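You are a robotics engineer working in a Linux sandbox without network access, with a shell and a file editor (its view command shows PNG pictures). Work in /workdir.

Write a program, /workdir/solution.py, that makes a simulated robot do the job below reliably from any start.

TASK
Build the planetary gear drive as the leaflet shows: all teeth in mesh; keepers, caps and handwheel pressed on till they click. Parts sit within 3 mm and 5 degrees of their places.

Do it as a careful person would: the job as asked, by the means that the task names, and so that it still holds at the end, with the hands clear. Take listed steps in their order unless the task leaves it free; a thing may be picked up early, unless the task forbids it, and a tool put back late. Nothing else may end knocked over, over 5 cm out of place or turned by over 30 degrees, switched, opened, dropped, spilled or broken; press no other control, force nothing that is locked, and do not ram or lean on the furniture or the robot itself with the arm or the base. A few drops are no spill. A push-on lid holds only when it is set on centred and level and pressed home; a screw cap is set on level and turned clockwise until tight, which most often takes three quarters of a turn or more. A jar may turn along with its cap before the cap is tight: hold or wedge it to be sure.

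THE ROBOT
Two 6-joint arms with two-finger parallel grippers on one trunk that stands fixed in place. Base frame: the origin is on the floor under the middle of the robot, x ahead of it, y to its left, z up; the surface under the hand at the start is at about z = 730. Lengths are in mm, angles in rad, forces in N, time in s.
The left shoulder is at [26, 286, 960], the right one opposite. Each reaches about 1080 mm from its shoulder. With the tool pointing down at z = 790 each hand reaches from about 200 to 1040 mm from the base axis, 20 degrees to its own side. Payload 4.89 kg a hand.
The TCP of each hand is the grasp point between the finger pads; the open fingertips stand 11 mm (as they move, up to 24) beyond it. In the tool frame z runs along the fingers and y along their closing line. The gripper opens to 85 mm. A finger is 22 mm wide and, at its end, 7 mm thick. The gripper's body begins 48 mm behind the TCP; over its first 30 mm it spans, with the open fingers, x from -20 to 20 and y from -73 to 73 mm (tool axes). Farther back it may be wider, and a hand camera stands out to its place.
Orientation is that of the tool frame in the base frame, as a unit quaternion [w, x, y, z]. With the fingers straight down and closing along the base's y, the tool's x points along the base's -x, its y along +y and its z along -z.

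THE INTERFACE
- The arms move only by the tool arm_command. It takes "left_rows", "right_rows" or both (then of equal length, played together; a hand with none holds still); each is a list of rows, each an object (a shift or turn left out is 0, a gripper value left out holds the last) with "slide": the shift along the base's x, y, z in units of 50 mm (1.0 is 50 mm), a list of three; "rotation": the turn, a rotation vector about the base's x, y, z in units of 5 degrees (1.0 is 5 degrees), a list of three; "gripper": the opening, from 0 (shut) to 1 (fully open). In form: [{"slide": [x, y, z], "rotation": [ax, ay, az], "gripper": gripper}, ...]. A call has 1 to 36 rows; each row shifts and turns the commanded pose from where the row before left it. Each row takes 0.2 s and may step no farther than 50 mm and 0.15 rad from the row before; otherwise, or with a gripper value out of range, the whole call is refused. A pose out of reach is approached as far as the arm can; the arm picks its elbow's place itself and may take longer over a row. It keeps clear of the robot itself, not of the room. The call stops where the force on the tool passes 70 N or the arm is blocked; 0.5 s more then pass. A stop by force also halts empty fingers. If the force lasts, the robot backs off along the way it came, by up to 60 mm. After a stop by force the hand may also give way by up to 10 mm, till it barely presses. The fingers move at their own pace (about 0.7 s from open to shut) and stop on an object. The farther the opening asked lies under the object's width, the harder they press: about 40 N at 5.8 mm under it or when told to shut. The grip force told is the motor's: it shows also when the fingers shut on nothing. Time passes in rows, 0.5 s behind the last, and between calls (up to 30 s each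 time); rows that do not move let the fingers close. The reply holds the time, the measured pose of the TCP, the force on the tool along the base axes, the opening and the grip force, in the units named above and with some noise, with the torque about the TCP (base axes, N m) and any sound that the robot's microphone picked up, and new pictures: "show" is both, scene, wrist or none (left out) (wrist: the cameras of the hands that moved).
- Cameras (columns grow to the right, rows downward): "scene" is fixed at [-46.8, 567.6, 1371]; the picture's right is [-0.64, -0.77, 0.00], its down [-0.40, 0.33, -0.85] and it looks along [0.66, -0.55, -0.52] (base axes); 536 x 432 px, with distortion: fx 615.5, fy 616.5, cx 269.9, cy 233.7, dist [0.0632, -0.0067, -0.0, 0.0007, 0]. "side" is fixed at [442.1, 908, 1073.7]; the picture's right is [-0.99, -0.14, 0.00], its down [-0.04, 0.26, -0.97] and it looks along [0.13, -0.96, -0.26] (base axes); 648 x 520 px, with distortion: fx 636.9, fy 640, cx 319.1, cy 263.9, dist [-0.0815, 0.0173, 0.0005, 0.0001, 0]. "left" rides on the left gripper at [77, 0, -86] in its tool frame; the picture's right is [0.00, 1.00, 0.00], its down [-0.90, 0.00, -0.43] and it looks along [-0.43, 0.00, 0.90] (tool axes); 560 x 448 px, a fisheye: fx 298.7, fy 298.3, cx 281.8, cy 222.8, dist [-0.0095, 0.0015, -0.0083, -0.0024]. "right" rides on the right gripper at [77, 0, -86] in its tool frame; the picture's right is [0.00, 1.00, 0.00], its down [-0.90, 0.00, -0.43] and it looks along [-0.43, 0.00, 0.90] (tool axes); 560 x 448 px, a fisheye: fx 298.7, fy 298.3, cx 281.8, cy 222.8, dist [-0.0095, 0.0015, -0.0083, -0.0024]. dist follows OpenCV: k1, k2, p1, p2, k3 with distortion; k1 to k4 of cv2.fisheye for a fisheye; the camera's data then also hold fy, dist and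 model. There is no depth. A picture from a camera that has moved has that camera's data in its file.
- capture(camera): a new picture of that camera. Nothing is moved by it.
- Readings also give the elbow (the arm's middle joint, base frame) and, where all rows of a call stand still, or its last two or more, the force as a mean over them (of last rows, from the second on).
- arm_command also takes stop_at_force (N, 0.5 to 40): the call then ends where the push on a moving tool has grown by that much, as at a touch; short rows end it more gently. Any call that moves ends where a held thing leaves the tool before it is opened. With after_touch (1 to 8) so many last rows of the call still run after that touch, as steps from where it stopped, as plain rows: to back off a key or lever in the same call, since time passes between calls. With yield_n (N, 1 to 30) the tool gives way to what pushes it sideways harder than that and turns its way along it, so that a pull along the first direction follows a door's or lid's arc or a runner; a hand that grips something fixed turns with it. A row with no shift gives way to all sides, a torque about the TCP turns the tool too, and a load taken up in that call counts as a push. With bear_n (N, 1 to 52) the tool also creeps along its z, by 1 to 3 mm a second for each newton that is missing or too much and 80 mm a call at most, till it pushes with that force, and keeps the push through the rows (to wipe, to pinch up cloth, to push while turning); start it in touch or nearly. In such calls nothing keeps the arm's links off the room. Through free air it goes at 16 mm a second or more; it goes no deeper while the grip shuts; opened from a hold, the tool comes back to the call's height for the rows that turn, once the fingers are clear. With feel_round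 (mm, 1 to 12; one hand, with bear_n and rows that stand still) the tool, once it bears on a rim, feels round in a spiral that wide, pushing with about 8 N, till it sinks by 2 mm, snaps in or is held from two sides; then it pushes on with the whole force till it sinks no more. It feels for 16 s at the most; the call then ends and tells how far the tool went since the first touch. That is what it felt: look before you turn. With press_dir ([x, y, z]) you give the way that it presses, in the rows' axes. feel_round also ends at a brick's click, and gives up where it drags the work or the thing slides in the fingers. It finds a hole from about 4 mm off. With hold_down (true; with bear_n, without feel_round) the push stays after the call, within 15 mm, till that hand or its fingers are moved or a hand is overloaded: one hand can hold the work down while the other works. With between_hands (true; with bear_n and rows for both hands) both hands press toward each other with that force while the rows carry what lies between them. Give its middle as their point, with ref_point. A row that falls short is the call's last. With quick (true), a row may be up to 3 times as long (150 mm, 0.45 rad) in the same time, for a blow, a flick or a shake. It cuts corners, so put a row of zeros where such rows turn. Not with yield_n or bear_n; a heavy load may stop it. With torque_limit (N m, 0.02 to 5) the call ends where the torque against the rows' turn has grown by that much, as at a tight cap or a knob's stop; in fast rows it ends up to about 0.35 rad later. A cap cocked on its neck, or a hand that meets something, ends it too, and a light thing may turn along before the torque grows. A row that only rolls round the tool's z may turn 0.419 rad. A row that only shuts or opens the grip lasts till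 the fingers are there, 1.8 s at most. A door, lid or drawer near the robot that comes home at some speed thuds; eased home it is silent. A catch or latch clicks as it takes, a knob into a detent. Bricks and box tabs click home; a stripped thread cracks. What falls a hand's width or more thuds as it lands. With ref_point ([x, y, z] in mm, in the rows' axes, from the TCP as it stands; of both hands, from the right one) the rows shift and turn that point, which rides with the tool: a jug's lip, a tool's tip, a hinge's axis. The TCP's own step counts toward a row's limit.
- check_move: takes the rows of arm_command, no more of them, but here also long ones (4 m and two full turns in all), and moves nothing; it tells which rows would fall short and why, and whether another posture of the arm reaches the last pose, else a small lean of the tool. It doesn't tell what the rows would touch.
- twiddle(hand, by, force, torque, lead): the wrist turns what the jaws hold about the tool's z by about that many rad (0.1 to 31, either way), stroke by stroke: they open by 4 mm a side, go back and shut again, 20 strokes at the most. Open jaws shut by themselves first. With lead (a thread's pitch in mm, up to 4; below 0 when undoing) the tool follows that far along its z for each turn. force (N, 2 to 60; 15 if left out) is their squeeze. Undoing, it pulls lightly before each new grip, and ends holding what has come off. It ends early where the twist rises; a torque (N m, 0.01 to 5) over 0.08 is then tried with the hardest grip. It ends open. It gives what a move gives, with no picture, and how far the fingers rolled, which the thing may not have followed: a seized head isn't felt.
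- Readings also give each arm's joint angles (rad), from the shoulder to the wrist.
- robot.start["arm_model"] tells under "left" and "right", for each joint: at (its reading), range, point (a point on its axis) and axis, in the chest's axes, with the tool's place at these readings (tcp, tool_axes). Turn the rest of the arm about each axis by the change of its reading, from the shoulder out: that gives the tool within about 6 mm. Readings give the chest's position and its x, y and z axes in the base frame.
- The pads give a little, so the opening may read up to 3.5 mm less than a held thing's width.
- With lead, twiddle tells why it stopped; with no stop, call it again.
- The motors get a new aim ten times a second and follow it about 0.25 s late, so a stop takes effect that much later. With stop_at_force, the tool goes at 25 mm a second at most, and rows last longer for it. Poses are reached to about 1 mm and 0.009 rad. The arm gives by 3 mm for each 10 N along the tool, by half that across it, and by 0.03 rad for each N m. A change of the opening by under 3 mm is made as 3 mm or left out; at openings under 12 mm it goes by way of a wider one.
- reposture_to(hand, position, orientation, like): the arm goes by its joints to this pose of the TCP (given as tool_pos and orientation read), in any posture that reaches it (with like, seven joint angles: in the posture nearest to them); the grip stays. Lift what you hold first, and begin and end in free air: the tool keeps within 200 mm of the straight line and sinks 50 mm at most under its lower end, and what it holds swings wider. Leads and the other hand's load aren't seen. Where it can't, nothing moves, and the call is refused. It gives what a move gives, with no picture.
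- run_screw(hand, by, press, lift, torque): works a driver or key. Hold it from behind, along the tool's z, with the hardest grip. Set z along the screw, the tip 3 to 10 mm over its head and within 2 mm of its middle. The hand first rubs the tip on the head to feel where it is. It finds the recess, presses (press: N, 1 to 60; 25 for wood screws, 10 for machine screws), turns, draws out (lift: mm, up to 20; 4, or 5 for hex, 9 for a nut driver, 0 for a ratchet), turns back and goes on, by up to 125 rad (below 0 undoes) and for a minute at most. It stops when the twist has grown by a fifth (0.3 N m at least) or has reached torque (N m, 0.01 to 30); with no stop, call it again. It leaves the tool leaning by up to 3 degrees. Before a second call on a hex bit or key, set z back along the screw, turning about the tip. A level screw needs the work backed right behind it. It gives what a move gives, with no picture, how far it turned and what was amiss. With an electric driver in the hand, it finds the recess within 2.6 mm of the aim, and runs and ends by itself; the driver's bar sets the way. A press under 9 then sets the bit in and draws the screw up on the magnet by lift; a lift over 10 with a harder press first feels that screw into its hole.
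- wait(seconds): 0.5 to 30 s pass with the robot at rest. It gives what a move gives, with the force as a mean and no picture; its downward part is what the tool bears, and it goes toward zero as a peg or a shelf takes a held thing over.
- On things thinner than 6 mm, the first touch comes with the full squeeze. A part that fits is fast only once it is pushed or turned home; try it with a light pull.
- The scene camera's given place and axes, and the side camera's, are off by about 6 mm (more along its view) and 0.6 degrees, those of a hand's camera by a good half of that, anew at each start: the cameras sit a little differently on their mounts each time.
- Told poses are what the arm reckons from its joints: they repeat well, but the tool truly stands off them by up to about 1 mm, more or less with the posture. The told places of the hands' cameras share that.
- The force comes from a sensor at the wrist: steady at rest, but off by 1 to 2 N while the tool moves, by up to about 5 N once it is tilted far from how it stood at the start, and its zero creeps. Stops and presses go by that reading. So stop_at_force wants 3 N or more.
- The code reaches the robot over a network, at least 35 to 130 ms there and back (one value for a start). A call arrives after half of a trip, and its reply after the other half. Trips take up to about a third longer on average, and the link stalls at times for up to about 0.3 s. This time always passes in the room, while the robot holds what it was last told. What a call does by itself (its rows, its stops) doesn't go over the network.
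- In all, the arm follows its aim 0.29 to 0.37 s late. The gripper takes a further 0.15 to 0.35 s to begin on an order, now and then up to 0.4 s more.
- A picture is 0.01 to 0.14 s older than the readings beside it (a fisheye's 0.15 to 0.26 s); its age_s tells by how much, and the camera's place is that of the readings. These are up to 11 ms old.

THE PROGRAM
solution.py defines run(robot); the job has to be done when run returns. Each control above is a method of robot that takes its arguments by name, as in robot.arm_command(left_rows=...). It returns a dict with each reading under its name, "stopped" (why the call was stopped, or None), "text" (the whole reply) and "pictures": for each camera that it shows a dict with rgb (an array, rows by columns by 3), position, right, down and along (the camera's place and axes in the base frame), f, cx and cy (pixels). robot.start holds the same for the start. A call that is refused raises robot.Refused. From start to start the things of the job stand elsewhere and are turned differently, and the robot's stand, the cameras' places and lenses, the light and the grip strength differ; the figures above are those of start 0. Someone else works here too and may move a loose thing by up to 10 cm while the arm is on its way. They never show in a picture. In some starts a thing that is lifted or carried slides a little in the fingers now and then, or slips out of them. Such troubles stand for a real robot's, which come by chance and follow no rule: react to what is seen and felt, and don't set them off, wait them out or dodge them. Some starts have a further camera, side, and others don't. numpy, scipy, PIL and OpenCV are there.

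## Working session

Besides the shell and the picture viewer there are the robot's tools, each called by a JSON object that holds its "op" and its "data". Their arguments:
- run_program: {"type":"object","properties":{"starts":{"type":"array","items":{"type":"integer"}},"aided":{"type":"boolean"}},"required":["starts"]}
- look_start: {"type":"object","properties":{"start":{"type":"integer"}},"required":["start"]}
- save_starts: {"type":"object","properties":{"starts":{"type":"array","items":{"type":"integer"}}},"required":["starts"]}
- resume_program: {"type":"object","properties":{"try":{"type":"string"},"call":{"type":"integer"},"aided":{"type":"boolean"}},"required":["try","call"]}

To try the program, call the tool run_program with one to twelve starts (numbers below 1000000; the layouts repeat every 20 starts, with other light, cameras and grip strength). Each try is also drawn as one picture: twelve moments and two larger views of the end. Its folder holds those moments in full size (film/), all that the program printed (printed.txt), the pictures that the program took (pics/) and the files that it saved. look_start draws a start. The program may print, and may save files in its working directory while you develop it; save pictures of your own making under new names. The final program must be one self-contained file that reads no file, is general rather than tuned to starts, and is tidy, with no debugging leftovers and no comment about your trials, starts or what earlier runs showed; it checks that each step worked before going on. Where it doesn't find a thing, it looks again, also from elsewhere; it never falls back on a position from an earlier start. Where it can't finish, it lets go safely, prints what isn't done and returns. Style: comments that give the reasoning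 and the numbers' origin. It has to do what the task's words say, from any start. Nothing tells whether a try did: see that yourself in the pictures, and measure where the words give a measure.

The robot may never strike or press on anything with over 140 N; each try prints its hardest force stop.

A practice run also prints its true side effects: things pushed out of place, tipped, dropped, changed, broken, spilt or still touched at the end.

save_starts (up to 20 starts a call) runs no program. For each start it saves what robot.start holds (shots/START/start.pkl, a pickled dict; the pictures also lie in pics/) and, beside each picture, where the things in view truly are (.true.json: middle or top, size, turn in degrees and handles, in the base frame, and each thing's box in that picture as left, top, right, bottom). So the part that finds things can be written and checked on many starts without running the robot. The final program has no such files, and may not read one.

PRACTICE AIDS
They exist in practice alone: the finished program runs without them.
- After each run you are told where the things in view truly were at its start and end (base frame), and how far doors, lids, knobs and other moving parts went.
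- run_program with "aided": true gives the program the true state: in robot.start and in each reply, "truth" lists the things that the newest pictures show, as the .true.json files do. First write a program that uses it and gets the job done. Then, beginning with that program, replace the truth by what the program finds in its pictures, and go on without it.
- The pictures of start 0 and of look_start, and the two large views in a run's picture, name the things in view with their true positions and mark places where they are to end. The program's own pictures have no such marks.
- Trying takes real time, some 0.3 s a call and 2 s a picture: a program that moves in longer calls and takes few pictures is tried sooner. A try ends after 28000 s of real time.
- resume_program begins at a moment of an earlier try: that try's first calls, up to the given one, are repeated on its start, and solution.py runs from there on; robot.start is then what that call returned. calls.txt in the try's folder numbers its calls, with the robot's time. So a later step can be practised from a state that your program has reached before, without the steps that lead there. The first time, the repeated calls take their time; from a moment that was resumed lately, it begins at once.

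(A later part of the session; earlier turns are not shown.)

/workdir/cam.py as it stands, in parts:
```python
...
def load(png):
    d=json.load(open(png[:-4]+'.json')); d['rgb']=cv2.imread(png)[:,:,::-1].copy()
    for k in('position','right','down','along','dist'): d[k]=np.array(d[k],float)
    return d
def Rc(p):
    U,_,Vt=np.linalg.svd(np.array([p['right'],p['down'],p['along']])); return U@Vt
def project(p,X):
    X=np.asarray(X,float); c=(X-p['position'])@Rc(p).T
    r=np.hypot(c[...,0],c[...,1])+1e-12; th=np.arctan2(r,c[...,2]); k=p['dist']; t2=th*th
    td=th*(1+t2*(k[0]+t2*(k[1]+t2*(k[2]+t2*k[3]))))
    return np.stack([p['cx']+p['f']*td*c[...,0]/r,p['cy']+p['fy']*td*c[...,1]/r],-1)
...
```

View /workdir/v/a.png

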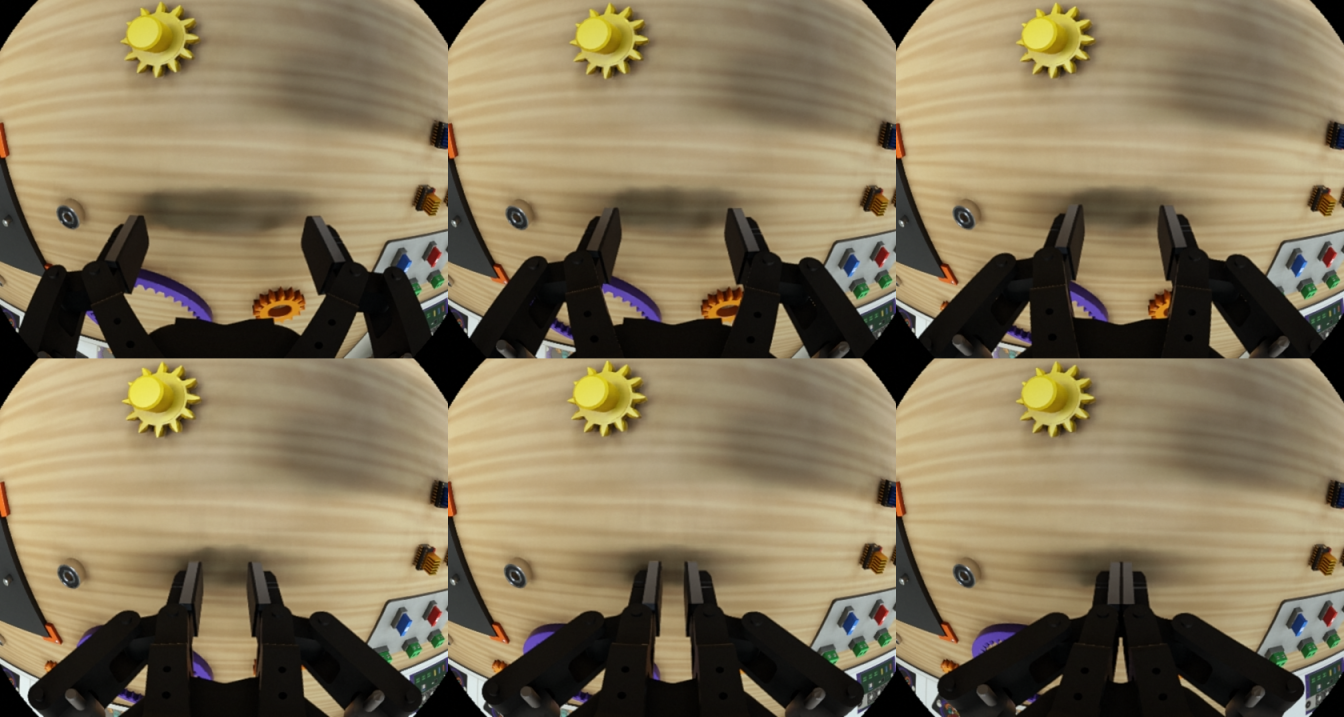

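View /workdir/v/b.png

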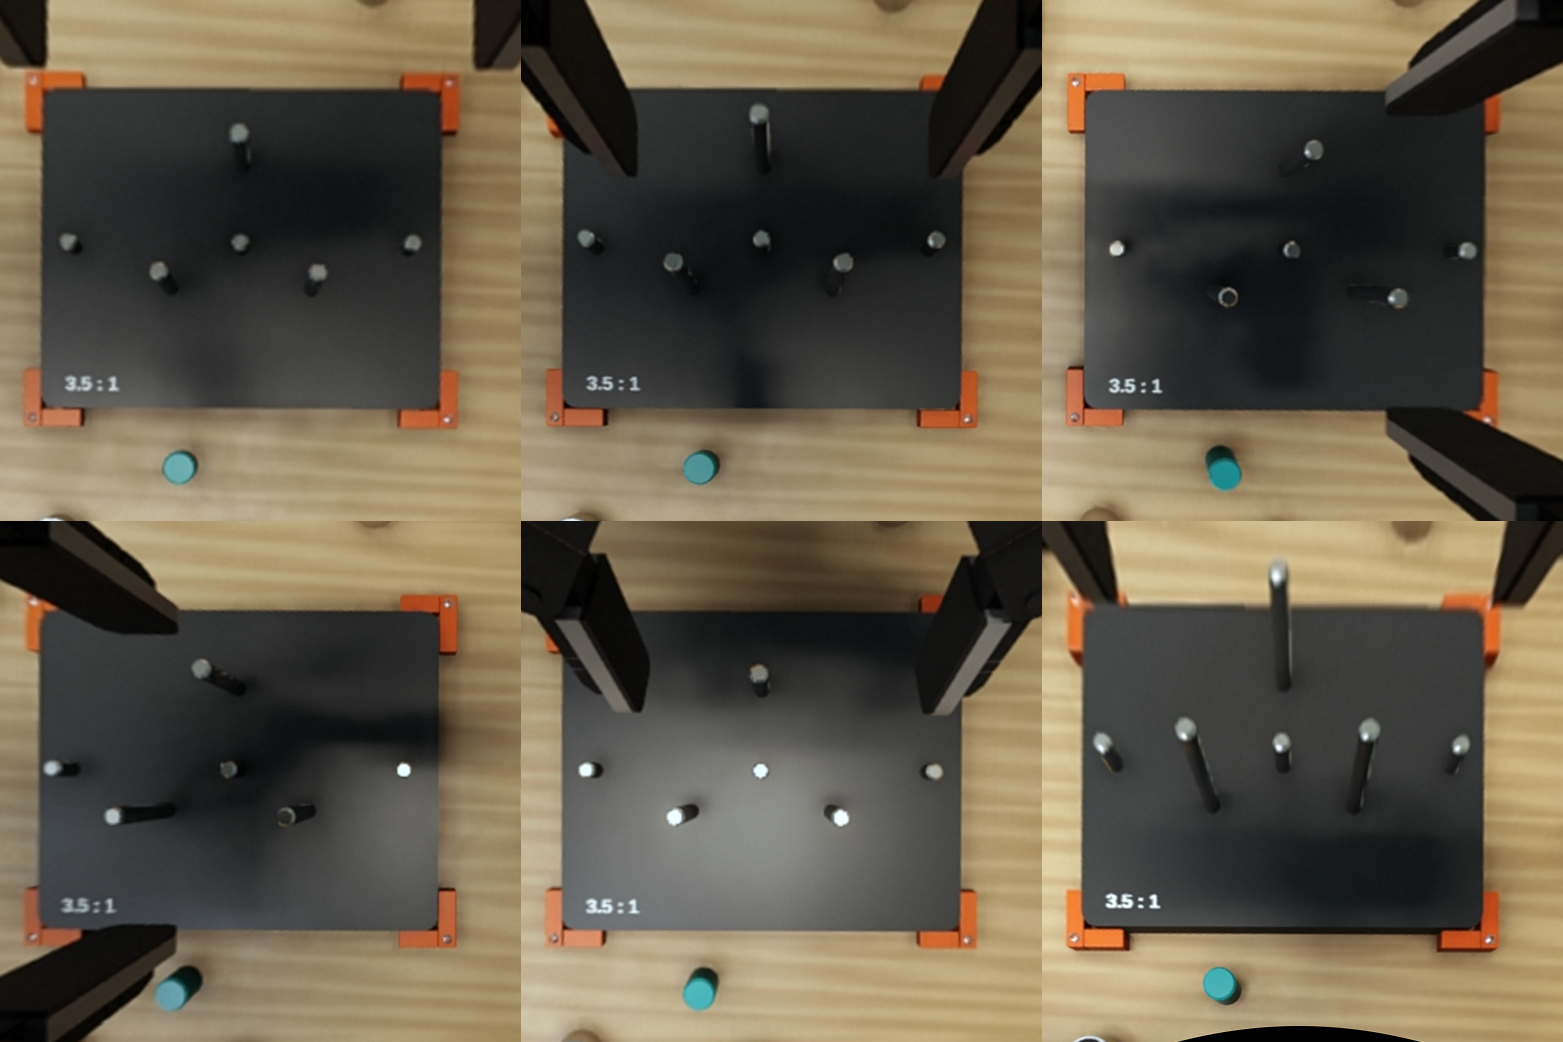

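```bash
cd /workdir; python3 - <<'EOF'
import pickle,numpy as np
from cam import *
from scipy.spatial.transform import Rotation as Rot
np.set_printoptions(precision=3,suppress=True,linewidth=200)
def quatR(q): return Rot.from_quat([q[1],q[2],q[3],q[0]]).as_matrix()
for s in range(0,20,3):
    d=pickle.load(open(f'shots/{s}/start.pkl','rb'))
    for h in('left','right'):
        p=d['pictures'][h]; R=quatR(d[h+'_orientation'])
        print(s,h,R.T@(p['position']-d[h+'_tool_pos']),R.T@p['along'],p['f'],p['cx'],p['cy'],p['dist'],p['rgb'].shape)
L=pickle.load(open('runs/004_start0/log.pkl','rb'))
for h,d,r in L[::3]:
    p=r['pictures'][h]; R=quatR(d[h+'_orientation'])
    print(h,R.T@(p['position']-d[h+'_tool_pos']),R.T@p['along']*100,R.T@p['right']*100)
EOF
cat > cal0.py <<'EOF'
import pickle,numpy as np,cv2,sys
from cam import *
from scipy.spatial.transform import Rotation as Rot
from scipy.optimize import least_squares
np.set_printoptions(precision=3,suppress=True,linewidth=200)
L=pickle.load(open('runs/004_start0/log.pkl','rb'))
def fix(p,c):
    R=Rc(p); R2=Rot.from_rotvec(c[3:6]/100).as_matrix()@R
    q=dict(p); q['position']=p['position']+R.T@c[:3]; q['right'],q['down'],q['along']=R2; return q
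def platepts(x):
    cx,cy,z,yaw,hx,hy=x
    P=[];N=[]
    for s in(1,-1):
        for t in np.arange(-70,70.1,2): P.append((s*hx,t)); N.append((s,0))
        for t in np.arange(-50,50.1,2): P.append((t,s*hy)); N.append((0,s))
    c,s=np.cos(yaw/100),np.sin(yaw/100); M=np.array([[c,-s],[s,c]])
    P=np.array(P)@M.T+[cx,cy]; N=np.array(N)@M.T
    return np.c_[P,np.full(len(P),z)],np.c_[N,np.zeros(len(N))]
def search(p,P,N,rng):
    uv=project(p,P); T=project(p,P+np.cross([0,0,1],N)*0.1)-uv; n=np.c_[T[:,1],-T[:,0]]; n/=np.linalg.norm(n,axis=1)[:,None]
    n*=np.sign(((project(p,P+N*0.1)-uv)*n).sum(1))[:,None]
    t=np.arange(-rng-1,rng+1.01,0.25)
    S=(uv[:,None]+t[None,:,None]*n[:,None]).astype(np.float32)
    g=cv2.GaussianBlur(p['rgb'].astype(np.float32).mean(2),(0,0),0.7)
    pr=cv2.remap(g,S[...,0],S[...,1],cv2.INTER_CUBIC)
    d=pr[:,8:]-pr[:,:-8]; k=d[:,1:-1].argmax(1)+1; i=np.arange(len(k))
    a,b,c=d[i,k-1],d[i,k],d[i,k+1]
    off=t[4:-4][k]+0.25*np.clip(0.5*(a-c)/(a-2*b+c-1e-6),-1,1)
    ok=(b>20)&(uv[:,1]>5)&(uv[:,0]>15)&(uv[:,0]<545)&((uv[:,1]<262)|((abs(uv[:,0]-282)<80)&(uv[:,1]<370)))
    return uv+off[:,None]*n,n,ok
out={}
for h in('left','right'):
    V=[r['pictures'][h] for hh,_,r in L[6:] if hh==h][:12]
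    x=np.r_[np.zeros(6),618,1,736,0,80,100,0]
    for rng in(14,6,3,2):
        P,N=platepts(x[6:12]); O=[search(fix(p,x[:6]),P,N,rng) for p in V]
        def res(x,split=False):
            P,N=platepts(x[6:12])
            r=[(((project(fix(p,x[:6]),P)-e)*n).sum(1)+x[12])[ok] for p,(e,n,ok) in zip(V,O)]
            return r if split else np.concatenate(r)
        s=least_squares(res,x,loss='cauchy',f_scale=rng/6); x=s.x
    print(h,x,np.sqrt(np.diag(np.linalg.inv(s.jac.T@s.jac)))*0.2)
    print([round(float(np.median(abs(r))),2) for r in res(x,True)])
    out[h]=x
    for p,(e,n,ok) in zip(V,O):
        def r1(y):
            z=x[6:12].copy(); z[:4]+=y
            return (((project(fix(p,x[:6]),platepts(z)[0])-e)*n).sum(1)+x[12])[ok]
        s=least_squares(r1,np.zeros(4),loss='cauchy',f_scale=0.3); print('  ',s.x,round(np.median(abs(s.fun)),3),ok.sum())
pickle.dump(out,open('cal0.pkl','wb'))
EOF
python3 cal0.py
```

```text
0 left [ 76.827   0.3   -86.454] [-0.43  -0.001  0.903] 298.7 281.8 222.8 [-0.009  0.002 -0.008 -0.002] (448, 560, 3)
0 right [ 76.6  -0.1 -85. ] [-0.431 -0.001  0.902] 298.7 281.8 222.8 [-0.009  0.002 -0.008 -0.002] (448, 560, 3)
3 left [ 76.4   0.1 -86.3] [-0.43  -0.001  0.903] 298.7 281.8 222.8 [-0.009  0.002 -0.008 -0.002] (448, 560, 3)
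3 right [ 77.   -0.1 -85. ] [-0.429 -0.001  0.903] 298.7 281.8 222.8 [-0.009  0.002 -0.008 -0.002] (448, 560, 3)
6 left [ 76.1  -0.1 -86.2] [-0.43   0.     0.903] 298.7 281.8 222.8 [-0.009  0.002 -0.008 -0.002] (448, 560, 3)
6 right [ 77.2     0.154 -85.2  ] [-0.431 -0.001  0.902] 298.7 281.8 222.8 [-0.009  0.002 -0.008 -0.002] (448, 560, 3)
9 left [ 77.473  -0.154 -86.547] [-0.432 -0.001  0.902] 298.7 281.8 222.8 [-0.009  0.002 -0.008 -0.002] (448, 560, 3)
9 right [ 76.8   0.3 -84.8] [-0.432 -0.     0.902] 298.7 281.8 222.8 [-0.009  0.002 -0.008 -0.002] (448, 560, 3)
12 left [ 77.9   0.4 -85.8] [-0.43  -0.001  0.903] 298.7 281.8 222.8 [-0.009  0.002 -0.008 -0.002] (448, 560, 3)
12 right [ 76.7  -0.1 -84.8] [-0.43  -0.001  0.903] 298.7 281.8 222.8 [-0.009  0.002 -0.008 -0.002] (448, 560, 3)
15 left [ 76.8     0.154 -86.5  ] [-0.431 -0.002  0.902] 298.7 281.8 222.8 [-0.009  0.002 -0.008 -0.002] (448, 560, 3)
15 right [ 77.   0. -85.] [-0.43  -0.002  0.903] 298.7 281.8 222.8 [-0.009  0.002 -0.008 -0.002] (448, 560, 3)
18 left [ 77.2  -0.3 -86.1] [-0.43  -0.001  0.903] 298.7 281.8 222.8 [-0.009  0.002 -0.008 -0.002] (448, 560, 3)
18 right [ 76.7   0.1 -84.2] [-0.431 -0.     0.903] 298.7 281.8 222.8 [-0.009  0.002 -0.008 -0.002] (448, 560, 3)
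left [ 76.828   0.2   -86.254] [-42.959  -0.08   90.296] [ -0.06 100.     0.06]
left [ 76.818   0.227 -86.141] [-42.973   0.011  90.294] [ -0.03 100.    -0.02]
left [ 77.046   0.4   -86.392] [-43.141  -0.117  90.219] [ -0.11 100.     0.08]
left [ 76.938  -0.126 -86.359] [-43.05    0.024  90.253] [ 0.006 99.999 -0.005]
left [ 77.176  -0.389 -86.41 ] [-43.122   0.024  90.231] [  0.058 100.004  -0.005]
left [ 76.734  -0.362 -86.243] [-43.037  -0.012  90.266] [ -0.128 100.001  -0.046]
left [ 76.842   0.39  -86.196] [-43.069  -0.176  90.255] [ -0.035 100.002   0.174]
right [ 76.6   0.  -85. ] [-43.05  -0.12  90.25] [ -0.06 100.     0.1 ]
right [ 76.867   0.479 -85.358] [-42.994  -0.069  90.293] [ -0.241 100.006  -0.035]
right [ 76.7    -0.149 -85.   ] [-43.04   -0.064  90.261] [ -0.169 100.001  -0.023]
right [ 76.206  -0.236 -85.532] [-43.011   0.03   90.282] [ -0.018 100.002  -0.035]
left [  0.972  -0.187  -1.747   0.134   0.319  -0.571 625.336   9.92  738.018  -1.149  79.582  99.474   0.282] [0.082 0.044 0.087 0.018 0.043 0.085 0.012 0.012 0.05  0.094 0.056 0.063 0.049]
[0.12, 0.16, 0.16, 0.13, 0.16, 0.16, 0.09, 0.16, 0.07, 0.2, 0.15, 0.1]
   [-0.02  -0.065  0.308 -0.08 ] 0.066 220
   [-0.202 -0.111 -0.    -0.083] 0.067 182
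   [-0.315 -0.61   0.114 -0.194] 0.038 96
   [0.053 0.003 0.186 0.   ] 0.093 199
   [ 0.114 -0.11   0.068  0.005] 0.086 216
   [-0.145  0.028  0.005  0.023] 0.115 201
   [-0.037  0.023 -0.12   0.011] 0.081 238
   [-0.077  0.206  0.036 -0.031] 0.1 165
   [-0.006  0.064  0.004  0.008] 0.068 139
   [ 0.199  0.035 -0.039  0.122] 0.094 182
   [-0.029 -0.048 -0.27   0.035] 0.048 182
   [0.013 0.14  0.061 0.125] 0.041 176
right [  2.229   0.93    2.988   0.229  -0.218  -0.577 625.106   9.739 736.521  -0.475  79.785  99.786   0.105] [0.064 0.044 0.088 0.018 0.034 0.066 0.009 0.012 0.054 0.072 0.059 0.067 0.054]
[0.11, 0.2, 0.16, 0.09, 0.14, 0.12, 0.1, 0.12, 0.08, 0.11, 0.11, 0.14]
   [-0.029 -0.067  0.073 -0.169] 0.069 206
   [-0.201 -0.121 -0.03   0.082] 0.052 165
   [-0.187 -0.294  0.043 -0.328] 0.049 98
   [ 0.028 -0.015  0.001  0.003] 0.096 177
   [ 0.107 -0.026  0.171  0.026] 0.081 197
   [-0.069 -0.051  0.095  0.013] 0.095 198
   [ 0.055  0.071 -0.15  -0.024] 0.066 211
   [-0.035  0.122 -0.104 -0.101] 0.096 118
   [ 0.008  0.206 -0.059 -0.036] 0.064 155
   [0.007 0.115 0.012 0.044] 0.101 151
   [ 0.091  0.177 -0.09  -0.018] 0.066 197
   [0.002 0.185 0.02  0.155] 0.098 199
```

```bash
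cd /workdir; python3 - <<'EOF'
import pickle,numpy as np
from cam import *
from scipy.spatial.transform import Rotation as Rot
np.set_printoptions(precision=2,suppress=True,linewidth=200)
def quatR(q): return Rot.from_quat([q[1],q[2],q[3],q[0]]).as_matrix()
L=pickle.load(open('runs/004_start0/log.pkl','rb'))
a=np.radians(25.5)
M=np.array([[0,1,0],[-np.cos(a),0,-np.sin(a)],[-np.sin(a),0,np.cos(a)]])
for h,d,r in L:
    p=r['pictures'][h]; R=quatR(d[h+'_orientation'])
    R2=Rc(p).T@M
    print(h,R.T@(p['position']-d[h+'_tool_pos']),R2.T@(p['position']-d[h+'_tool_pos']),np.degrees(Rot.from_matrix(R.T@R2).as_rotvec()),d[h+'_tool_pos'],d[h+'_gripper_width'],p['age_s'])
EOF
```

```text
left [ 76.83   0.2  -86.25] [ 76.91   0.1  -86.18] [0.03 0.06 0.03] [600.4, 299.7, 774.9] 85.3 0.222
left [ 76.53   0.1  -86.25] [ 76.61   0.02 -86.18] [0.04 0.05 0.01] [599.6, 299.3, 775.2] 59.2 0.218
left [ 76.93   0.   -86.25] [ 77.02  -0.1  -86.17] [0.05 0.06 0.02] [599.8, 300.2, 775.1] 42.3 0.235
left [ 76.82   0.23 -86.14] [ 76.9    0.22 -86.07] [-0.01  0.05  0.02] [599.8, 299.3, 774.8] 25.2 0.207
left [ 77.     0.35 -86.5 ] [ 76.97   0.18 -86.52] [ 0.09 -0.02  0.01] [600.2, 300.5, 775.0] 12.5 0.228
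left [ 76.9    0.28 -86.1 ] [ 76.85   0.3  -86.15] [-0.04 -0.03  0.03] [599.6, 300.2, 774.8] 0.0 0.233
left [ 77.05   0.4  -86.39] [ 76.96   0.25 -86.47] [ 0.04 -0.06  0.06] [620.1, 0.0, 899.5] 84.7 0.209
left [ 77.     0.25 -86.3 ] [ 77.     0.12 -86.3 ] [0.03 0.   0.07] [620.3, -0.2, 820.4] 84.7 0.204
left [ 76.88   0.09 -86.35] [ 76.78   0.08 -86.43] [ 0.04 -0.06 -0.04] [570.4, 0.3, 819.6] 84.7 0.232
left [ 76.94  -0.13 -86.36] [ 76.94  -0.11 -86.36] [-0.01  0.   -0.01] [620.2, -0.9, 820.5] 84.7 0.219
left [ 77.12   0.11 -86.09] [ 76.9   -0.03 -86.29] [ 0.01 -0.15  0.1 ] [620.2, -0.0, 820.6] 84.7 0.216
left [ 77.07  -0.27 -86.24] [ 76.98  -0.36 -86.32] [ 0.   -0.06  0.06] [620.1, -0.2, 819.6] 84.7 0.236
left [ 77.18  -0.39 -86.41] [ 77.11  -0.34 -86.47] [-0.   -0.05 -0.03] [620.1, 0.0, 899.8] 84.7 0.21
left [ 76.7    0.38 -86.28] [ 76.71   0.31 -86.28] [0.03 0.01 0.02] [620.2, -0.3, 820.5] 84.7 0.214
left [ 76.48   0.18 -86.51] [ 76.56  -0.03 -86.44] [0.05 0.05 0.1 ] [620.0, 0.3, 819.4] 84.7 0.234
left [ 76.73  -0.36 -86.24] [ 76.75  -0.42 -86.23] [-0.03  0.01  0.07] [620.0, 0.2, 819.5] 84.7 0.232
left [ 76.6    0.34 -86.3 ] [ 76.65   0.27 -86.25] [-0.02  0.03  0.08] [619.9, 0.2, 900.0] 84.7 0.205
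left [ 76.85   0.39 -86.16] [ 76.87   0.38 -86.13] [-0.07  0.02  0.08] [653.7, 0.0, 822.5] 84.7 0.216
left [ 76.84   0.39 -86.2 ] [ 76.83   0.21 -86.21] [ 0.1  -0.01  0.02] [586.4, 0.1, 822.6] 84.7 0.204
right [ 76.9   0.  -85.2] [ 76.89  -0.17 -85.21] [ 0.06 -0.    0.06] [619.1, -0.8, 899.8] 85.3 0.243
right [ 76.7  -0.2 -85.3] [ 76.72  -0.35 -85.28] [0.06 0.01 0.04] [620.4, 0.3, 820.3] 85.3 0.238
right [ 76.6   0.  -85. ] [ 76.6   -0.13 -85.  ] [ 0.06 -0.    0.04] [569.9, -0.0, 820.4] 85.3 0.256
right [ 76.39   0.43 -85.12] [ 76.42   0.16 -85.09] [0.1  0.02 0.09] [619.9, 0.1, 819.6] 85.3 0.253
right [ 76.7    0.53 -85.3 ] [ 76.68   0.39 -85.32] [ 0.01 -0.02  0.1 ] [620.2, -0.3, 819.8] 85.3 0.25
right [ 76.87   0.48 -85.36] [ 76.92   0.33 -85.31] [-0.02  0.04  0.14] [620.1, 0.6, 819.7] 85.3 0.237
right [ 76.72   0.26 -85.09] [ 76.76   0.2  -85.05] [-0.05  0.03  0.1 ] [620.2, 0.4, 900.0] 85.3 0.244
right [ 76.55  -0.34 -85.04] [ 76.65  -0.49 -84.95] [-0.01  0.07  0.12] [620.3, 0.3, 820.6] 85.3 0.248
right [ 76.7   -0.15 -85.  ] [ 76.71  -0.27 -84.99] [-0.01  0.01  0.1 ] [620.6, -0.7, 820.0] 85.3 0.255
right [ 77.17  -0.04 -85.12] [ 77.2   -0.03 -85.09] [-0.03  0.02  0.02] [619.9, 0.3, 819.9] 85.3 0.252
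right [ 76.75  -0.5  -85.08] [ 76.85  -0.44 -84.99] [-0.06  0.07  0.02] [619.7, -0.3, 899.8] 85.3 0.239
right [ 76.21  -0.24 -85.53] [ 76.25  -0.22 -85.5 ] [-0.02  0.03  0.01] [653.2, -0.1, 822.9] 85.3 0.25
right [ 77.14   0.06 -84.76] [ 77.18  -0.05 -84.73] [0.04 0.03 0.04] [586.4, -1.1, 822.6] 85.3 0.225
```

```bash
cd /workdir; cat > solution.py <<'EOF'
import numpy as np, pickle, time
from scipy.spatial.transform import Rotation as Rot
def quatR(q): return Rot.from_quat([q[1],q[2],q[3],q[0]])
DOWN=Rot.from_matrix(np.diag([-1.,1,-1]))
LOG=[]
class A:
    def __init__(s,robot):
        s.r=robot; s.last=robot.start; s.c={h:s.pose(h) for h in('left','right')}
    def pose(s,h): return np.array(s.last[h+'_tool_pos']),quatR(s.last[h+'_orientation'])
    def cmd(s,h,rows,**kw):
        s.last=s.r.arm_command(**{h+'_rows':rows},**kw); return s.last
    def go(s,h,p,R,g=None,step=35,**kw):
        p0,R0=s.c[h]
        d=np.array(p)-p0; w=(R*R0.inv()).as_rotvec()
        n=int(max(1,np.ceil(np.linalg.norm(d)/step),np.ceil(np.linalg.norm(w)/0.14)))
        row={'slide':list(d/n/50),'rotation':list(np.degrees(w)/n/5)}
        if g is not None: row['gripper']=g
        r=s.cmd(h,[row]*n+[{}],**kw)
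        s.c[h]=(np.array(p,float),R)
        s.err(h,p,R,'go')
        return r
    def err(s,h,p,R,tag):
        p1,R1=s.pose(h)
        print(tag,s.last['t'],np.round(p,1),np.round(p1-p,2),np.round(np.degrees((R1*R.inv()).as_rotvec()),2),s.last['stopped'])
def run(robot):
    a=A(robot)
    def view(h,tag,cam,yaw=0,tilt=0):
        R=Rot.from_euler('z',yaw,degrees=True)*Rot.from_euler('y',-tilt,degrees=True)*DOWN
        r=a.go(h,np.array(cam)-R.apply([77,0,-86]),R,show='wrist')
        LOG.append((h,tag,r))
    for h in('left','right'):
        for cam,yaw in (((560,10,990),0),((560,-70,920),0),((560,90,920),0),((690,10,990),0),((625,-60,920),90),((625,80,920),-90),((660,60,990),-135),((660,-40,990),135)):
            view(h,'cal',cam,yaw)
        view(h,'cal',(650,10,930),0,-25); view(h,'cal',(555,10,900),0,20); view(h,'pins',(520,10,830),0,40);view(h,'pins',(600,10,900))
        T={'left':[('bearing',614,181),('ring',743,213),('planet',716,351),('sun',503,266),('cap',473,12)],'right':[('planet',588,-167),('wheel',752,-168),('carrier',719,-325),('keeper',620,-332),('bearing',447,-228)]}[h]
        for n,x,y in T:
            view(h,n,(x-77,y,930))
            view(h,n,(x,y,930))
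            view(h,n,(x,y,875),0,-15)
            view(h,n,(x-77,y,930))
            view(h,n,(x-77,y,850))
            view(h,n,(x-120,y,805),0,40)
            view(h,n,(x-77,y,930))
        view(h,'end',(480,380 if h=='left' else -380,1050))
    pickle.dump(LOG,open('log.pkl','wb'))
EOF
```

```text
(no output)
```

{"op": "run_program", "data": {"starts": [0]}}

```text
start 0: the program ran to its end; ended at 186 s after 96 calls; force stops 0; side effects: none; picture: runs/005_start0/film.png
truly, at the start (base frame, mm): ball bearing middle [614.0, 181.0, 735.0], turned 120.0 degrees; ball bearing middle [763.0, -57.0, 735.0], turned -80.0 degrees; ball bearing middle [479.0, 103.0, 735.0], turned -42.0 degrees; ball bearing middle [447.0, -228.0, 735.0], turned -120.0 degrees; planet gear middle [588.0, -167.0, 736.0], turned 30.0 degrees; planet gear middle [793.0, 72.0, 736.0], turned 77.0 degrees; planet gear middle [716.0, 351.0, 736.0], turned 88.0 degrees; sun gear middle [503.0, 266.0, 747.0], turned 26.0 degrees; ring gear middle [743.0, 213.0, 736.0], turned -100.0 degrees; planet carrier middle [719.0, -325.0, 735.0], turned -111.0 degrees; pin cap middle [515.0, 40.0, 736.0], turned -169.0 degrees; pin cap middle [473.0, 12.0, 736.0], turned -160.0 degrees; pin cap middle [766.0, -233.0, 736.0], turned 82.0 degrees; ribbed handwheel middle [752.0, -168.0, 738.0], turned -95.0 degrees; ring keeper middle [620.0, -332.0, 740.0], turned -124.0 degrees; ring keeper middle [815.0, -217.0, 740.0], turned 174.0 degrees
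truly, at the end (base frame, mm): ball bearing middle [614.0, 181.0, 735.0], turned 120.0 degrees; ball bearing middle [763.0, -57.0, 735.0], turned -80.0 degrees; ball bearing middle [479.0, 103.0, 735.0], turned -42.0 degrees; ball bearing middle [447.0, -228.0, 735.0], turned -120.0 degrees; planet gear middle [588.0, -167.0, 736.0], turned 30.0 degrees; planet gear middle [793.0, 72.0, 736.0], turned 77.0 degrees; planet gear middle [716.0, 351.0, 736.0], turned 88.0 degrees; sun gear middle [503.0, 266.0, 747.0], turned 26.0 degrees; ring gear middle [743.0, 213.0, 736.0], turned -100.0 degrees; planet carrier middle [719.0, -325.0, 735.0], turned -111.0 degrees; pin cap middle [515.0, 40.0, 736.0], turned -169.0 degrees; pin cap middle [473.0, 12.0, 736.0], turned -160.0 degrees; pin cap middle [766.0, -233.0, 736.0], turned 82.0 degrees; ribbed handwheel middle [752.0, -168.0, 738.0], turned -95.0 degrees; ring keeper middle [620.0, -332.0, 740.0], turned -124.0 degrees; ring keeper middle [815.0, -217.0, 740.0], turned 174.0 degrees
38.97  -9.3   78.19] [  70.68   10.12 -129.43] None
go 134.6 [ 588. -167.  844.] [-39.2  -9.2  78.7] [ -28.78    9.85 -144.81] None
go 136.6 [ 752. -168.  844.] [-39.3  -9.7  78.8] [ -28.95    9.85 -144.89] None
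go 138.2 [ 829. -168.  844.] [-39.6  -8.9  78.3] [ -28.95   10.01 -144.89] None
go 139.8 [ 804.1 -168.   772. ] [-39.32  -9.1   78.9 ] [ -65.42    9.79 -132.39] None
go 141.4 [ 752. -168.  844.] [-39.9  -9.4  78.3] [ -28.94   10.32 -144.72] None
go 143.0 [ 752. -168.  764.] [-39.2  -9.3  78.5] [ -29.1    10.16 -144.71] None
go 145.0 [ 746.3 -168.   788.6] [-38.87  -9.4   78.19] [  70.73   10.07 -129.53] None
go 147.0 [ 752. -168.  844.] [-39.8  -9.3  78.7] [ -28.63   10.   -144.68] None
go 149.0 [ 719. -325.  844.] [-39.4  -9.4  78.6] [ -28.63   10.   -144.68] None
go 150.6 [ 796. -325.  844.] [-39.6  -9.1  78.7] [ -28.78   10.   -144.66] None
go 152.2 [ 771.1 -325.   772. ] [-39.32  -9.5   78.7 ] [ -65.38   10.07 -132.21] None
go 153.8 [ 719. -325.  844.] [-39.3  -9.8  78.2] [ -28.78   10.   -144.66] None
go 155.4 [ 719. -325.  764.] [-39.3  -9.4  78.3] [ -28.78   10.16 -144.65] None
go 157.4 [ 713.3 -325.   788.6] [-39.27  -9.4   78.29] [  70.66    9.97 -129.41] None
go 159.4 [ 719. -325.  844.] [-39.   -9.5  78.6] [ -28.78    9.85 -144.66] None
go 161.0 [ 620. -332.  844.] [-39.6  -9.4  78. ] [ -28.8    10.01 -144.76] None
go 162.6 [ 697. -332.  844.] [-39.3  -8.9  78.6] [ -28.93   10.   -144.63] None
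go 164.2 [ 672.1 -332.   772. ] [-39.12  -9.1   78.5 ] [ -65.55    9.78 -132.34] None
go 165.8 [ 620. -332.  844.] [-39.9  -9.5  78.5] [ -28.97    9.86 -144.86] None
go 167.4 [ 620. -332.  764.] [-39.5  -9.1  78.5] [ -28.95    9.86 -144.75] None
go 169.4 [ 614.3 -332.   788.6] [-39.37  -9.5   78.09] [  70.85    9.92 -129.43] None
go 171.4 [ 620. -332.  844.] [-39.5  -9.2  78.5] [ -28.78    9.85 -144.81] None
go 173.6 [ 447. -228.  844.] [-39.1  -9.4  77.8] [ -28.63   10.16 -144.67] None
go 175.2 [ 524. -228.  844.] [-39.2  -9.8  78.4] [ -28.8    10.16 -144.76] None
go 176.8 [ 499.1 -228.   772. ] [-39.62  -9.6   77.9 ] [ -65.29    9.64 -132.47] None
go 178.3 [ 447. -228.  844.] [-39.   -9.9  77.9] [ -28.77   10.16 -144.79] None
go 179.9 [ 447. -228.  764.] [-38.9  -9.8  78.5] [ -28.95   10.16 -144.73] None
go 181.9 [ 441.3 -228.   788.6] [-39.37  -9.6   78.39] [  71.02    9.73 -129.43] None
go 183.9 [ 447. -228.  844.] [-39.1  -9.6  78.3] [ -28.78   10.   -144.8 ] None
go 186.3 [ 557. -380.  964.] [-39.5  -9.8  78.3] [ -28.63   10.   -144.82] None
```

```bash
cd /workdir; sed -n '1,12p;40,60p' runs/005_start0/printed.txt | cut -c1-300; python3 - <<'EOF'
import pickle
L=pickle.load(open('runs/005_start0/log.pkl','rb'))
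print(L[0][2].keys())
for i in (6,7,54,55,56): print(L[i][2]['text'][-520:],'\n--', L[i][2][L[i][0]+'_joint angles'])
EOF
```

```text
go 2.4 [637.  10. 904.] [-0.4  0.  -0.1] [0. 0. 0.] None
go 4.2 [637. -70. 834.] [ 0.1  0.1 -0.3] [0. 0. 0.] None
go 6.2 [637.  90. 834.] [ 0.2  0.8 -0.1] [-0.11 -0.11  0.  ] None
go 8.2 [767.  10. 904.] [-0.4  0.4  0.1] [0. 0. 0.] None
go 11.6 [625.  17. 834.] [0.9 0.  0.6] [0.   0.16 0.  ] None
go 17.2 [625.   3. 834.] [0.6 0.5 0.7] [ 0.    0.   -0.08] None
go 19.4 [605.6   5.6 904. ] [0.45 0.55 0.4 ] [ 0.15 -0.06 -0.08] None
go 22.2 [605.6  14.4 904. ] [ 0.25 -3.35  0.1 ] [ 0.11 -0.04 23.91] None
go 23.2 [683.4  10.  819.5] [-78.34   0.5   84.68] [ 34.48  -6.58 155.53] None
go 25.4 [656.8  10.  845.5] [-77.27   0.6   84.98] [-85.85  -6.83 134.51] None
go 26.6 [634.3  10.  813.6] [-68.17  -1.9  100.79] [-117.56   -4.59  108.9 ] None
go 28.6 [677.  10. 814.] [-68.3  -1.4 100.8] [-20.67  -5.05 159.01] None
go 79.3 [503. 266. 844.] [-206.4 -235.2   80.2] [-20.85  -7.   163.94] None
go 81.9 [473.  12. 844.] [-206.5 -236.3   79.8] [-20.85  -7.   163.94] None
go 83.5 [550.  12. 844.] [-206.3 -235.7   80.4] [-20.83  -7.   163.82] None
go 85.1 [525.1  12.  772. ] [-206.42 -235.9    80.3 ] [ 21.73  -6.84 163.75] None
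go 86.7 [473.  12. 844.] [-206.3 -235.5   80.2] [-20.83  -6.83 163.83] None
go 88.3 [473.  12. 764.] [-206.7 -235.5   80.6] [-20.83  -6.83 163.83] None
go 89.5 [467.3  12.  788.6] [-201.77 -235.6    59.79] [-83.57  -0.7  141.72] None
go 91.5 [473.  12. 844.] [-201.8 -235.9   59.9] [ 26.76  -0.33 162.53] None
go 94.9 [557. 380. 964.] [-202.4 -235.6   59.8] [ 26.92  -0.33 162.5 ] None
go 98.3 [637.  10. 904.] [-0.2  0.4 -0.3] [-0.11  0.    0.  ] None
go 100.1 [637. -70. 834.] [ 0.2 -0.1 -0.2] [0. 0. 0.] None
go 102.1 [637.  90. 834.] [ 0.2 -0.2 -0.4] [-0.11  0.    0.  ] None
go 104.0 [767.  10. 904.] [ 0.3 -0.2 -0.2] [0. 0. 0.] None
go 107.5 [625.  17. 834.] [ 0.7  0.8 -0.2] [-0.16  0.16 -0.08] None
go 113.0 [625.   3. 834.] [1.7 0.4 0.1] [ 0.08 -0.08 -0.08] None
go 115.2 [605.6   5.6 904. ] [1.35 0.15 0.3 ] [0.   0.   0.03] None
go 116.7 [605.6  14.4 904. ] [ 2.25 -8.85  0.1 ] [5.50e-01 4.00e-02 7.61e+01] None
go 117.7 [683.4  10.  819.5] [-74.84  -5.1   84.38] [ -32.6    -8.42 -145.6 ] None
go 118.8 [656.8  10.  845.5] [-52.07  -7.4   62.18] [  35.07    5.41 -143.87] None
go 120.0 [634.3  10.  813.6] [-39.17  -9.5   78.69] [  70.9     9.88 -129.53] None
go 122.0 [677.  10. 814.] [-39.5  -9.3  78.8] [ -28.9    10.15 -144.52] None
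dict_keys(['stopped', 'text', 't', 'left_tool_pos', 'left_orientation', 'left_ft_force', 'left_moment', 'left_gripper_width', 'left_grip_force', 'left_joint angles', 'left_elbow', 'right_tool_pos', 'right_orientation', 'right_ft_force', 'right_moment', 'right_gripper_width', 'right_grip_force', 'right_joint angles', 'right_elbow', "left joints allow a turn about the tool's z of", 'chest position', 'chest axes', 'pictures'])
 2.039, 1.573, -1.906]
left_elbow: [256.3, 317.0, 1323.1]
right_tool_pos: [549.9, -365.5, 1014.0]
right_orientation: [0.0, 0.0, 1.0, 0.0]
right_ft_force: [0.8, -0.1, -0.4]
right_moment: [0.02, 0.11, 0.0]
right_gripper_width: 85.3
right_grip_force: 0.1
right_joint angles: [-0.164, 0.01, 0.0, 1.895, 1.906, 1.571, -0.164]
right_elbow: [65.1, -414.1, 1385.0]
left joints allow a turn about the tool's z of: [1.047, -4.887]
chest position: [-0.1, -0.1, 959.9]
chest axes: [[1.0, 0.0, 0.0], [0.0, 1.0, 0.0], [0.0, 0.0, 1.0]] 
-- [0.452, 0.548, 0.0, 1.489, 2.039, 1.573, -1.906]
its end (1 is at the shoulder); short by 1.0 mm and 0.122 rad)
right_tool_pos: [549.9, -365.5, 1014.0]
right_orientation: [0.0, 0.0, 1.0, 0.0]
right_ft_force: [0.6, 0.0, -0.6]
right_moment: [0.0, 0.1, 0.0]
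right_gripper_width: 85.3
right_grip_force: 0.0
right_joint angles: [-0.164, 0.01, 0.0, 1.895, 1.906, 1.571, -0.164]
right_elbow: [65.1, -414.1, 1385.0]
left joints allow a turn about the tool's z of: [0.0, -6.109]
chest position: [-0.1, -0.1, 959.9]
chest axes: [[1.0, 0.0, 0.0], [0.0, 1.0, 0.0], [0.0, 0.0, 1.0]] 
-- [0.445, 0.543, 0.0, 1.499, 2.042, 1.573, -3.065]
 1.51, 1.501, -3.054]
left_elbow: [35.0, 422.0, 1384.0]
right_tool_pos: [606.9, 5.7, 904.3]
right_orientation: [0.0, 0.924, 0.383, 0.0]
right_ft_force: [0.9, 0.7, -0.2]
right_moment: [-0.09, 0.13, -0.01]
right_gripper_width: 85.3
right_grip_force: 0.0
right_joint angles: [0.468, 0.565, 0.0, 1.461, 2.026, 1.571, 2.822]
right_elbow: [260.1, -311.0, 1319.0]
right joints allow a turn about the tool's z of: [0.175, -5.76]
chest position: [-0.1, -0.1, 959.9]
chest axes: [[1.0, 0.0, 0.0], [0.0, 1.0, 0.0], [0.0, 0.0, 1.0]] 
-- [0.468, 0.565, 0.0, 1.461, 2.026, 1.571, 2.822]
rce: [-0.7, 0.1, -0.8]
right_moment: [-0.02, -0.1, -0.01]
right_gripper_width: 85.3
right_grip_force: 0.1
right_joint angles: [0.463, 0.567, 0.0, 1.457, 2.021, 1.562, 3.061]
right_elbow: [261.1, -312.0, 1318.1]
right hand out of reach, approached as far as the arm can: row 3 (row 3: joint 6 at its end (1 is at the shoulder); short by 1.0 mm and 0.122 rad)
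right joints allow a turn about the tool's z of: [0.0, -6.109]
chest position: [-0.1, -0.1, 959.9]
chest axes: [[1.0, 0.0, 0.0], [0.0, 1.0, 0.0], [0.0, 0.0, 1.0]] 
-- [0.463, 0.567, 0.0, 1.457, 2.021, 1.562, 3.061]
_force: [-0.8, 0.7, -0.2]
right_moment: [-0.09, -0.11, 0.0]
right_gripper_width: 85.3
right_grip_force: 0.0
right_joint angles: [0.463, 0.569, 0.0, 1.456, 2.021, 1.562, 3.06]
right_elbow: [262.0, -312.0, 1318.0]
right hand out of reach, approached as far as the arm can: row 1 (row 1: joint 6 at its end (1 is at the shoulder); short by 6.0 mm and 0.14 rad)
right joints allow a turn about the tool's z of: [0.0, -6.109]
chest position: [-0.1, -0.1, 959.9]
chest axes: [[1.0, 0.0, 0.0], [0.0, 1.0, 0.0], [0.0, 0.0, 1.0]] 
-- [0.463, 0.569, 0.0, 1.456, 2.021, 1.562, 3.06]
```

```bash
cd /workdir; python3 - <<'EOF'
s=open('solution.py').read()
s=s.replace("((660,60,990),-135),((660,-40,990),135)):","((660,60,990),-120),((560,10,950),0),((660,-40,990),120),((600,10,950),0)):")
s=s.replace("        s.err(h,p,R,'go')\n","        s.err(h,p,R,'go')\n        assert np.linalg.norm(s.pose(h)[0]-p)<5\n")
s=s.replace("        print(tag,s.last['t'],np.round(p,1),np.round(p1-p,2),np.round(np.degrees((R1*R.inv()).as_rotvec()),2),s.last['stopped'])","        print(np.round(p1-p,1),end='')")
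open('solution.py','w').write(s)
EOF
```

```text
(no output)
```

{"op": "run_program", "data": {"starts": [0]}}

```text
start 0: the program ran to its end; ended at 209 s after 100 calls; force stops 0; side effects: none; picture: runs/006_start0/film.png
truly, at the start (base frame, mm): ball bearing middle [614.0, 181.0, 735.0], turned 120.0 degrees; ball bearing middle [763.0, -57.0, 735.0], turned -80.0 degrees; ball bearing middle [479.0, 103.0, 735.0], turned -42.0 degrees; ball bearing middle [447.0, -228.0, 735.0], turned -120.0 degrees; planet gear middle [588.0, -167.0, 736.0], turned 30.0 degrees; planet gear middle [793.0, 72.0, 736.0], turned 77.0 degrees; planet gear middle [716.0, 351.0, 736.0], turned 88.0 degrees; sun gear middle [503.0, 266.0, 747.0], turned 26.0 degrees; ring gear middle [743.0, 213.0, 736.0], turned -100.0 degrees; planet carrier middle [719.0, -325.0, 735.0], turned -111.0 degrees; pin cap middle [515.0, 40.0, 736.0], turned -169.0 degrees; pin cap middle [473.0, 12.0, 736.0], turned -160.0 degrees; pin cap middle [766.0, -233.0, 736.0], turned 82.0 degrees; ribbed handwheel middle [752.0, -168.0, 738.0], turned -95.0 degrees; ring keeper middle [620.0, -332.0, 740.0], turned -124.0 degrees; ring keeper middle [815.0, -217.0, 740.0], turned 174.0 degrees
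truly, at the end (base frame, mm): ball bearing middle [614.0, 181.0, 735.0], turned 120.0 degrees; ball bearing middle [763.0, -57.0, 735.0], turned -80.0 degrees; ball bearing middle [479.0, 103.0, 735.0], turned -42.0 degrees; ball bearing middle [447.0, -228.0, 735.0], turned -120.0 degrees; planet gear middle [588.0, -167.0, 736.0], turned 30.0 degrees; planet gear middle [793.0, 72.0, 736.0], turned 77.0 degrees; planet gear middle [716.0, 351.0, 736.0], turned 88.0 degrees; sun gear middle [503.0, 266.0, 747.0], turned 26.0 degrees; ring gear middle [743.0, 213.0, 736.0], turned -100.0 degrees; planet carrier middle [719.0, -325.0, 735.0], turned -111.0 degrees; pin cap middle [515.0, 40.0, 736.0], turned -169.0 degrees; pin cap middle [473.0, 12.0, 736.0], turned -160.0 degrees; pin cap middle [766.0, -233.0, 736.0], turned 82.0 degrees; ribbed handwheel middle [752.0, -168.0, 738.0], turned -95.0 degrees; ring keeper middle [620.0, -332.0, 740.0], turned -124.0 degrees; ring keeper middle [815.0, -217.0, 740.0], turned 174.0 degrees
[ 0.   0.  -0.5][0.3 0.3 0.2][0.3 0.7 0.2][-0.6  0.4 -0.3][0.6 0.8 0.6][0.4 0.5 0.6][0.2 0.7 0.5][-0.1  0.8 -0.1][0.2 0.2 0.6][0.3 0.5 0.3][-0.1  0.7 -0.1][0.5 1.  0.3][0.2 0.4 0.4][0.7 0.4 0.3][0.3 0.7 0.3][0.5 0.9 0.5][0.5 0.6 0.2][0.6 1.  0. ][ 0.5  1.3 -0.4][0.6 0.5 0.1][0.2 0.4 0.2][0.2 0.9 0.3][-0.2  0.8 -0.3][ 0.3  0.2 -0.1][-0.3  0.8  0.3][0.1 0.6 0. ][ 0.   0.7 -0.3][0.2 1.  0.3][0.1 1.  0. ][0.3 0.8 0.1][ 0.4  0.6 -0.2][-0.1  0.4  0.1][ 0.5  0.6 -0.2][-0.1  0.7 -0. ][0.5 0.8 0. ][0.1 1.  0.1][0.6 1.1 0.3][ 0.4  0.8 -0.1][0.3 1.2 0.1][-0.2  0.6 -0.5][ 0.3  0.9 -0.2][0.3 0.9 0.2][-0.1  0.7 -0.3][0.5 0.6 0.1][ 0.2  0.5 -0.1][ 0.3  0.5 -0.7][ 0.   0.8 -0.3][ 0.4  0.4 -0.2][ 0.   0.5 -0.3][-0.1  0.8 -0.6][ 0.4  0.8 -0.2][ 0.4  0.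  -0.5][-0.1  0.2 -0.5][ 0.3 -0.1 -0.8][ 0.8 -0.1  0.3][0.9 0.4 0.2][0.3 0.4 0.1][ 0.5  0.7 -0.4][ 0.7  0.1 -0.1][ 0.5  0.  -1. ][ 0.3  0.4 -0.6][ 1.1  0.4 -0.8][ 1.   0.3 -0.3][ 1.1  0.5 -0.4][ 0.8  0.4 -0.5][ 1.4  0.6 -0.9][ 0.9  0.1 -0.4][ 0.9  0.9 -0.8][ 1.   0.5 -0.6][ 1.4  0.  -0.1][ 1.2  0.3 -0.3][ 0.5  0.6 -0.6][ 0.8  0.2 -0.5][ 1.1  0.1 -0.8][ 1.1  0.2 -0.5][ 1.1  0.3 -1. ][ 1.2  0.1 -1.1][ 0.8  0.4 -0.1][ 0.9  0.9 -0.3][ 1.   0.4 -0.9][ 1.2  0.1 -0.6][ 1.2  0.3 -0.5][ 1.4  0.7 -0.6][ 1.5  0.2 -1.1][ 1.2  0.8 -0.8][ 0.7  0.3 -0.6][ 1.2  0.6 -0.7][ 0.9  0.5 -0.5][ 1.4  0.5 -0.9][ 1.4  0.7 -1.2][ 0.9  0.2 -1.5][ 1.3  0.4 -0.7][ 1.2  0.1 -1.2][ 1.3  0.2 -0.9][ 1.1  0.1 -0.6][ 0.8  0.1 -1. ][ 1.6  0.1 -1.1][ 1.6 -0.1 -1.4][ 1.5  0.2 -0.4][ 0.8  0.2 -1.3]
```

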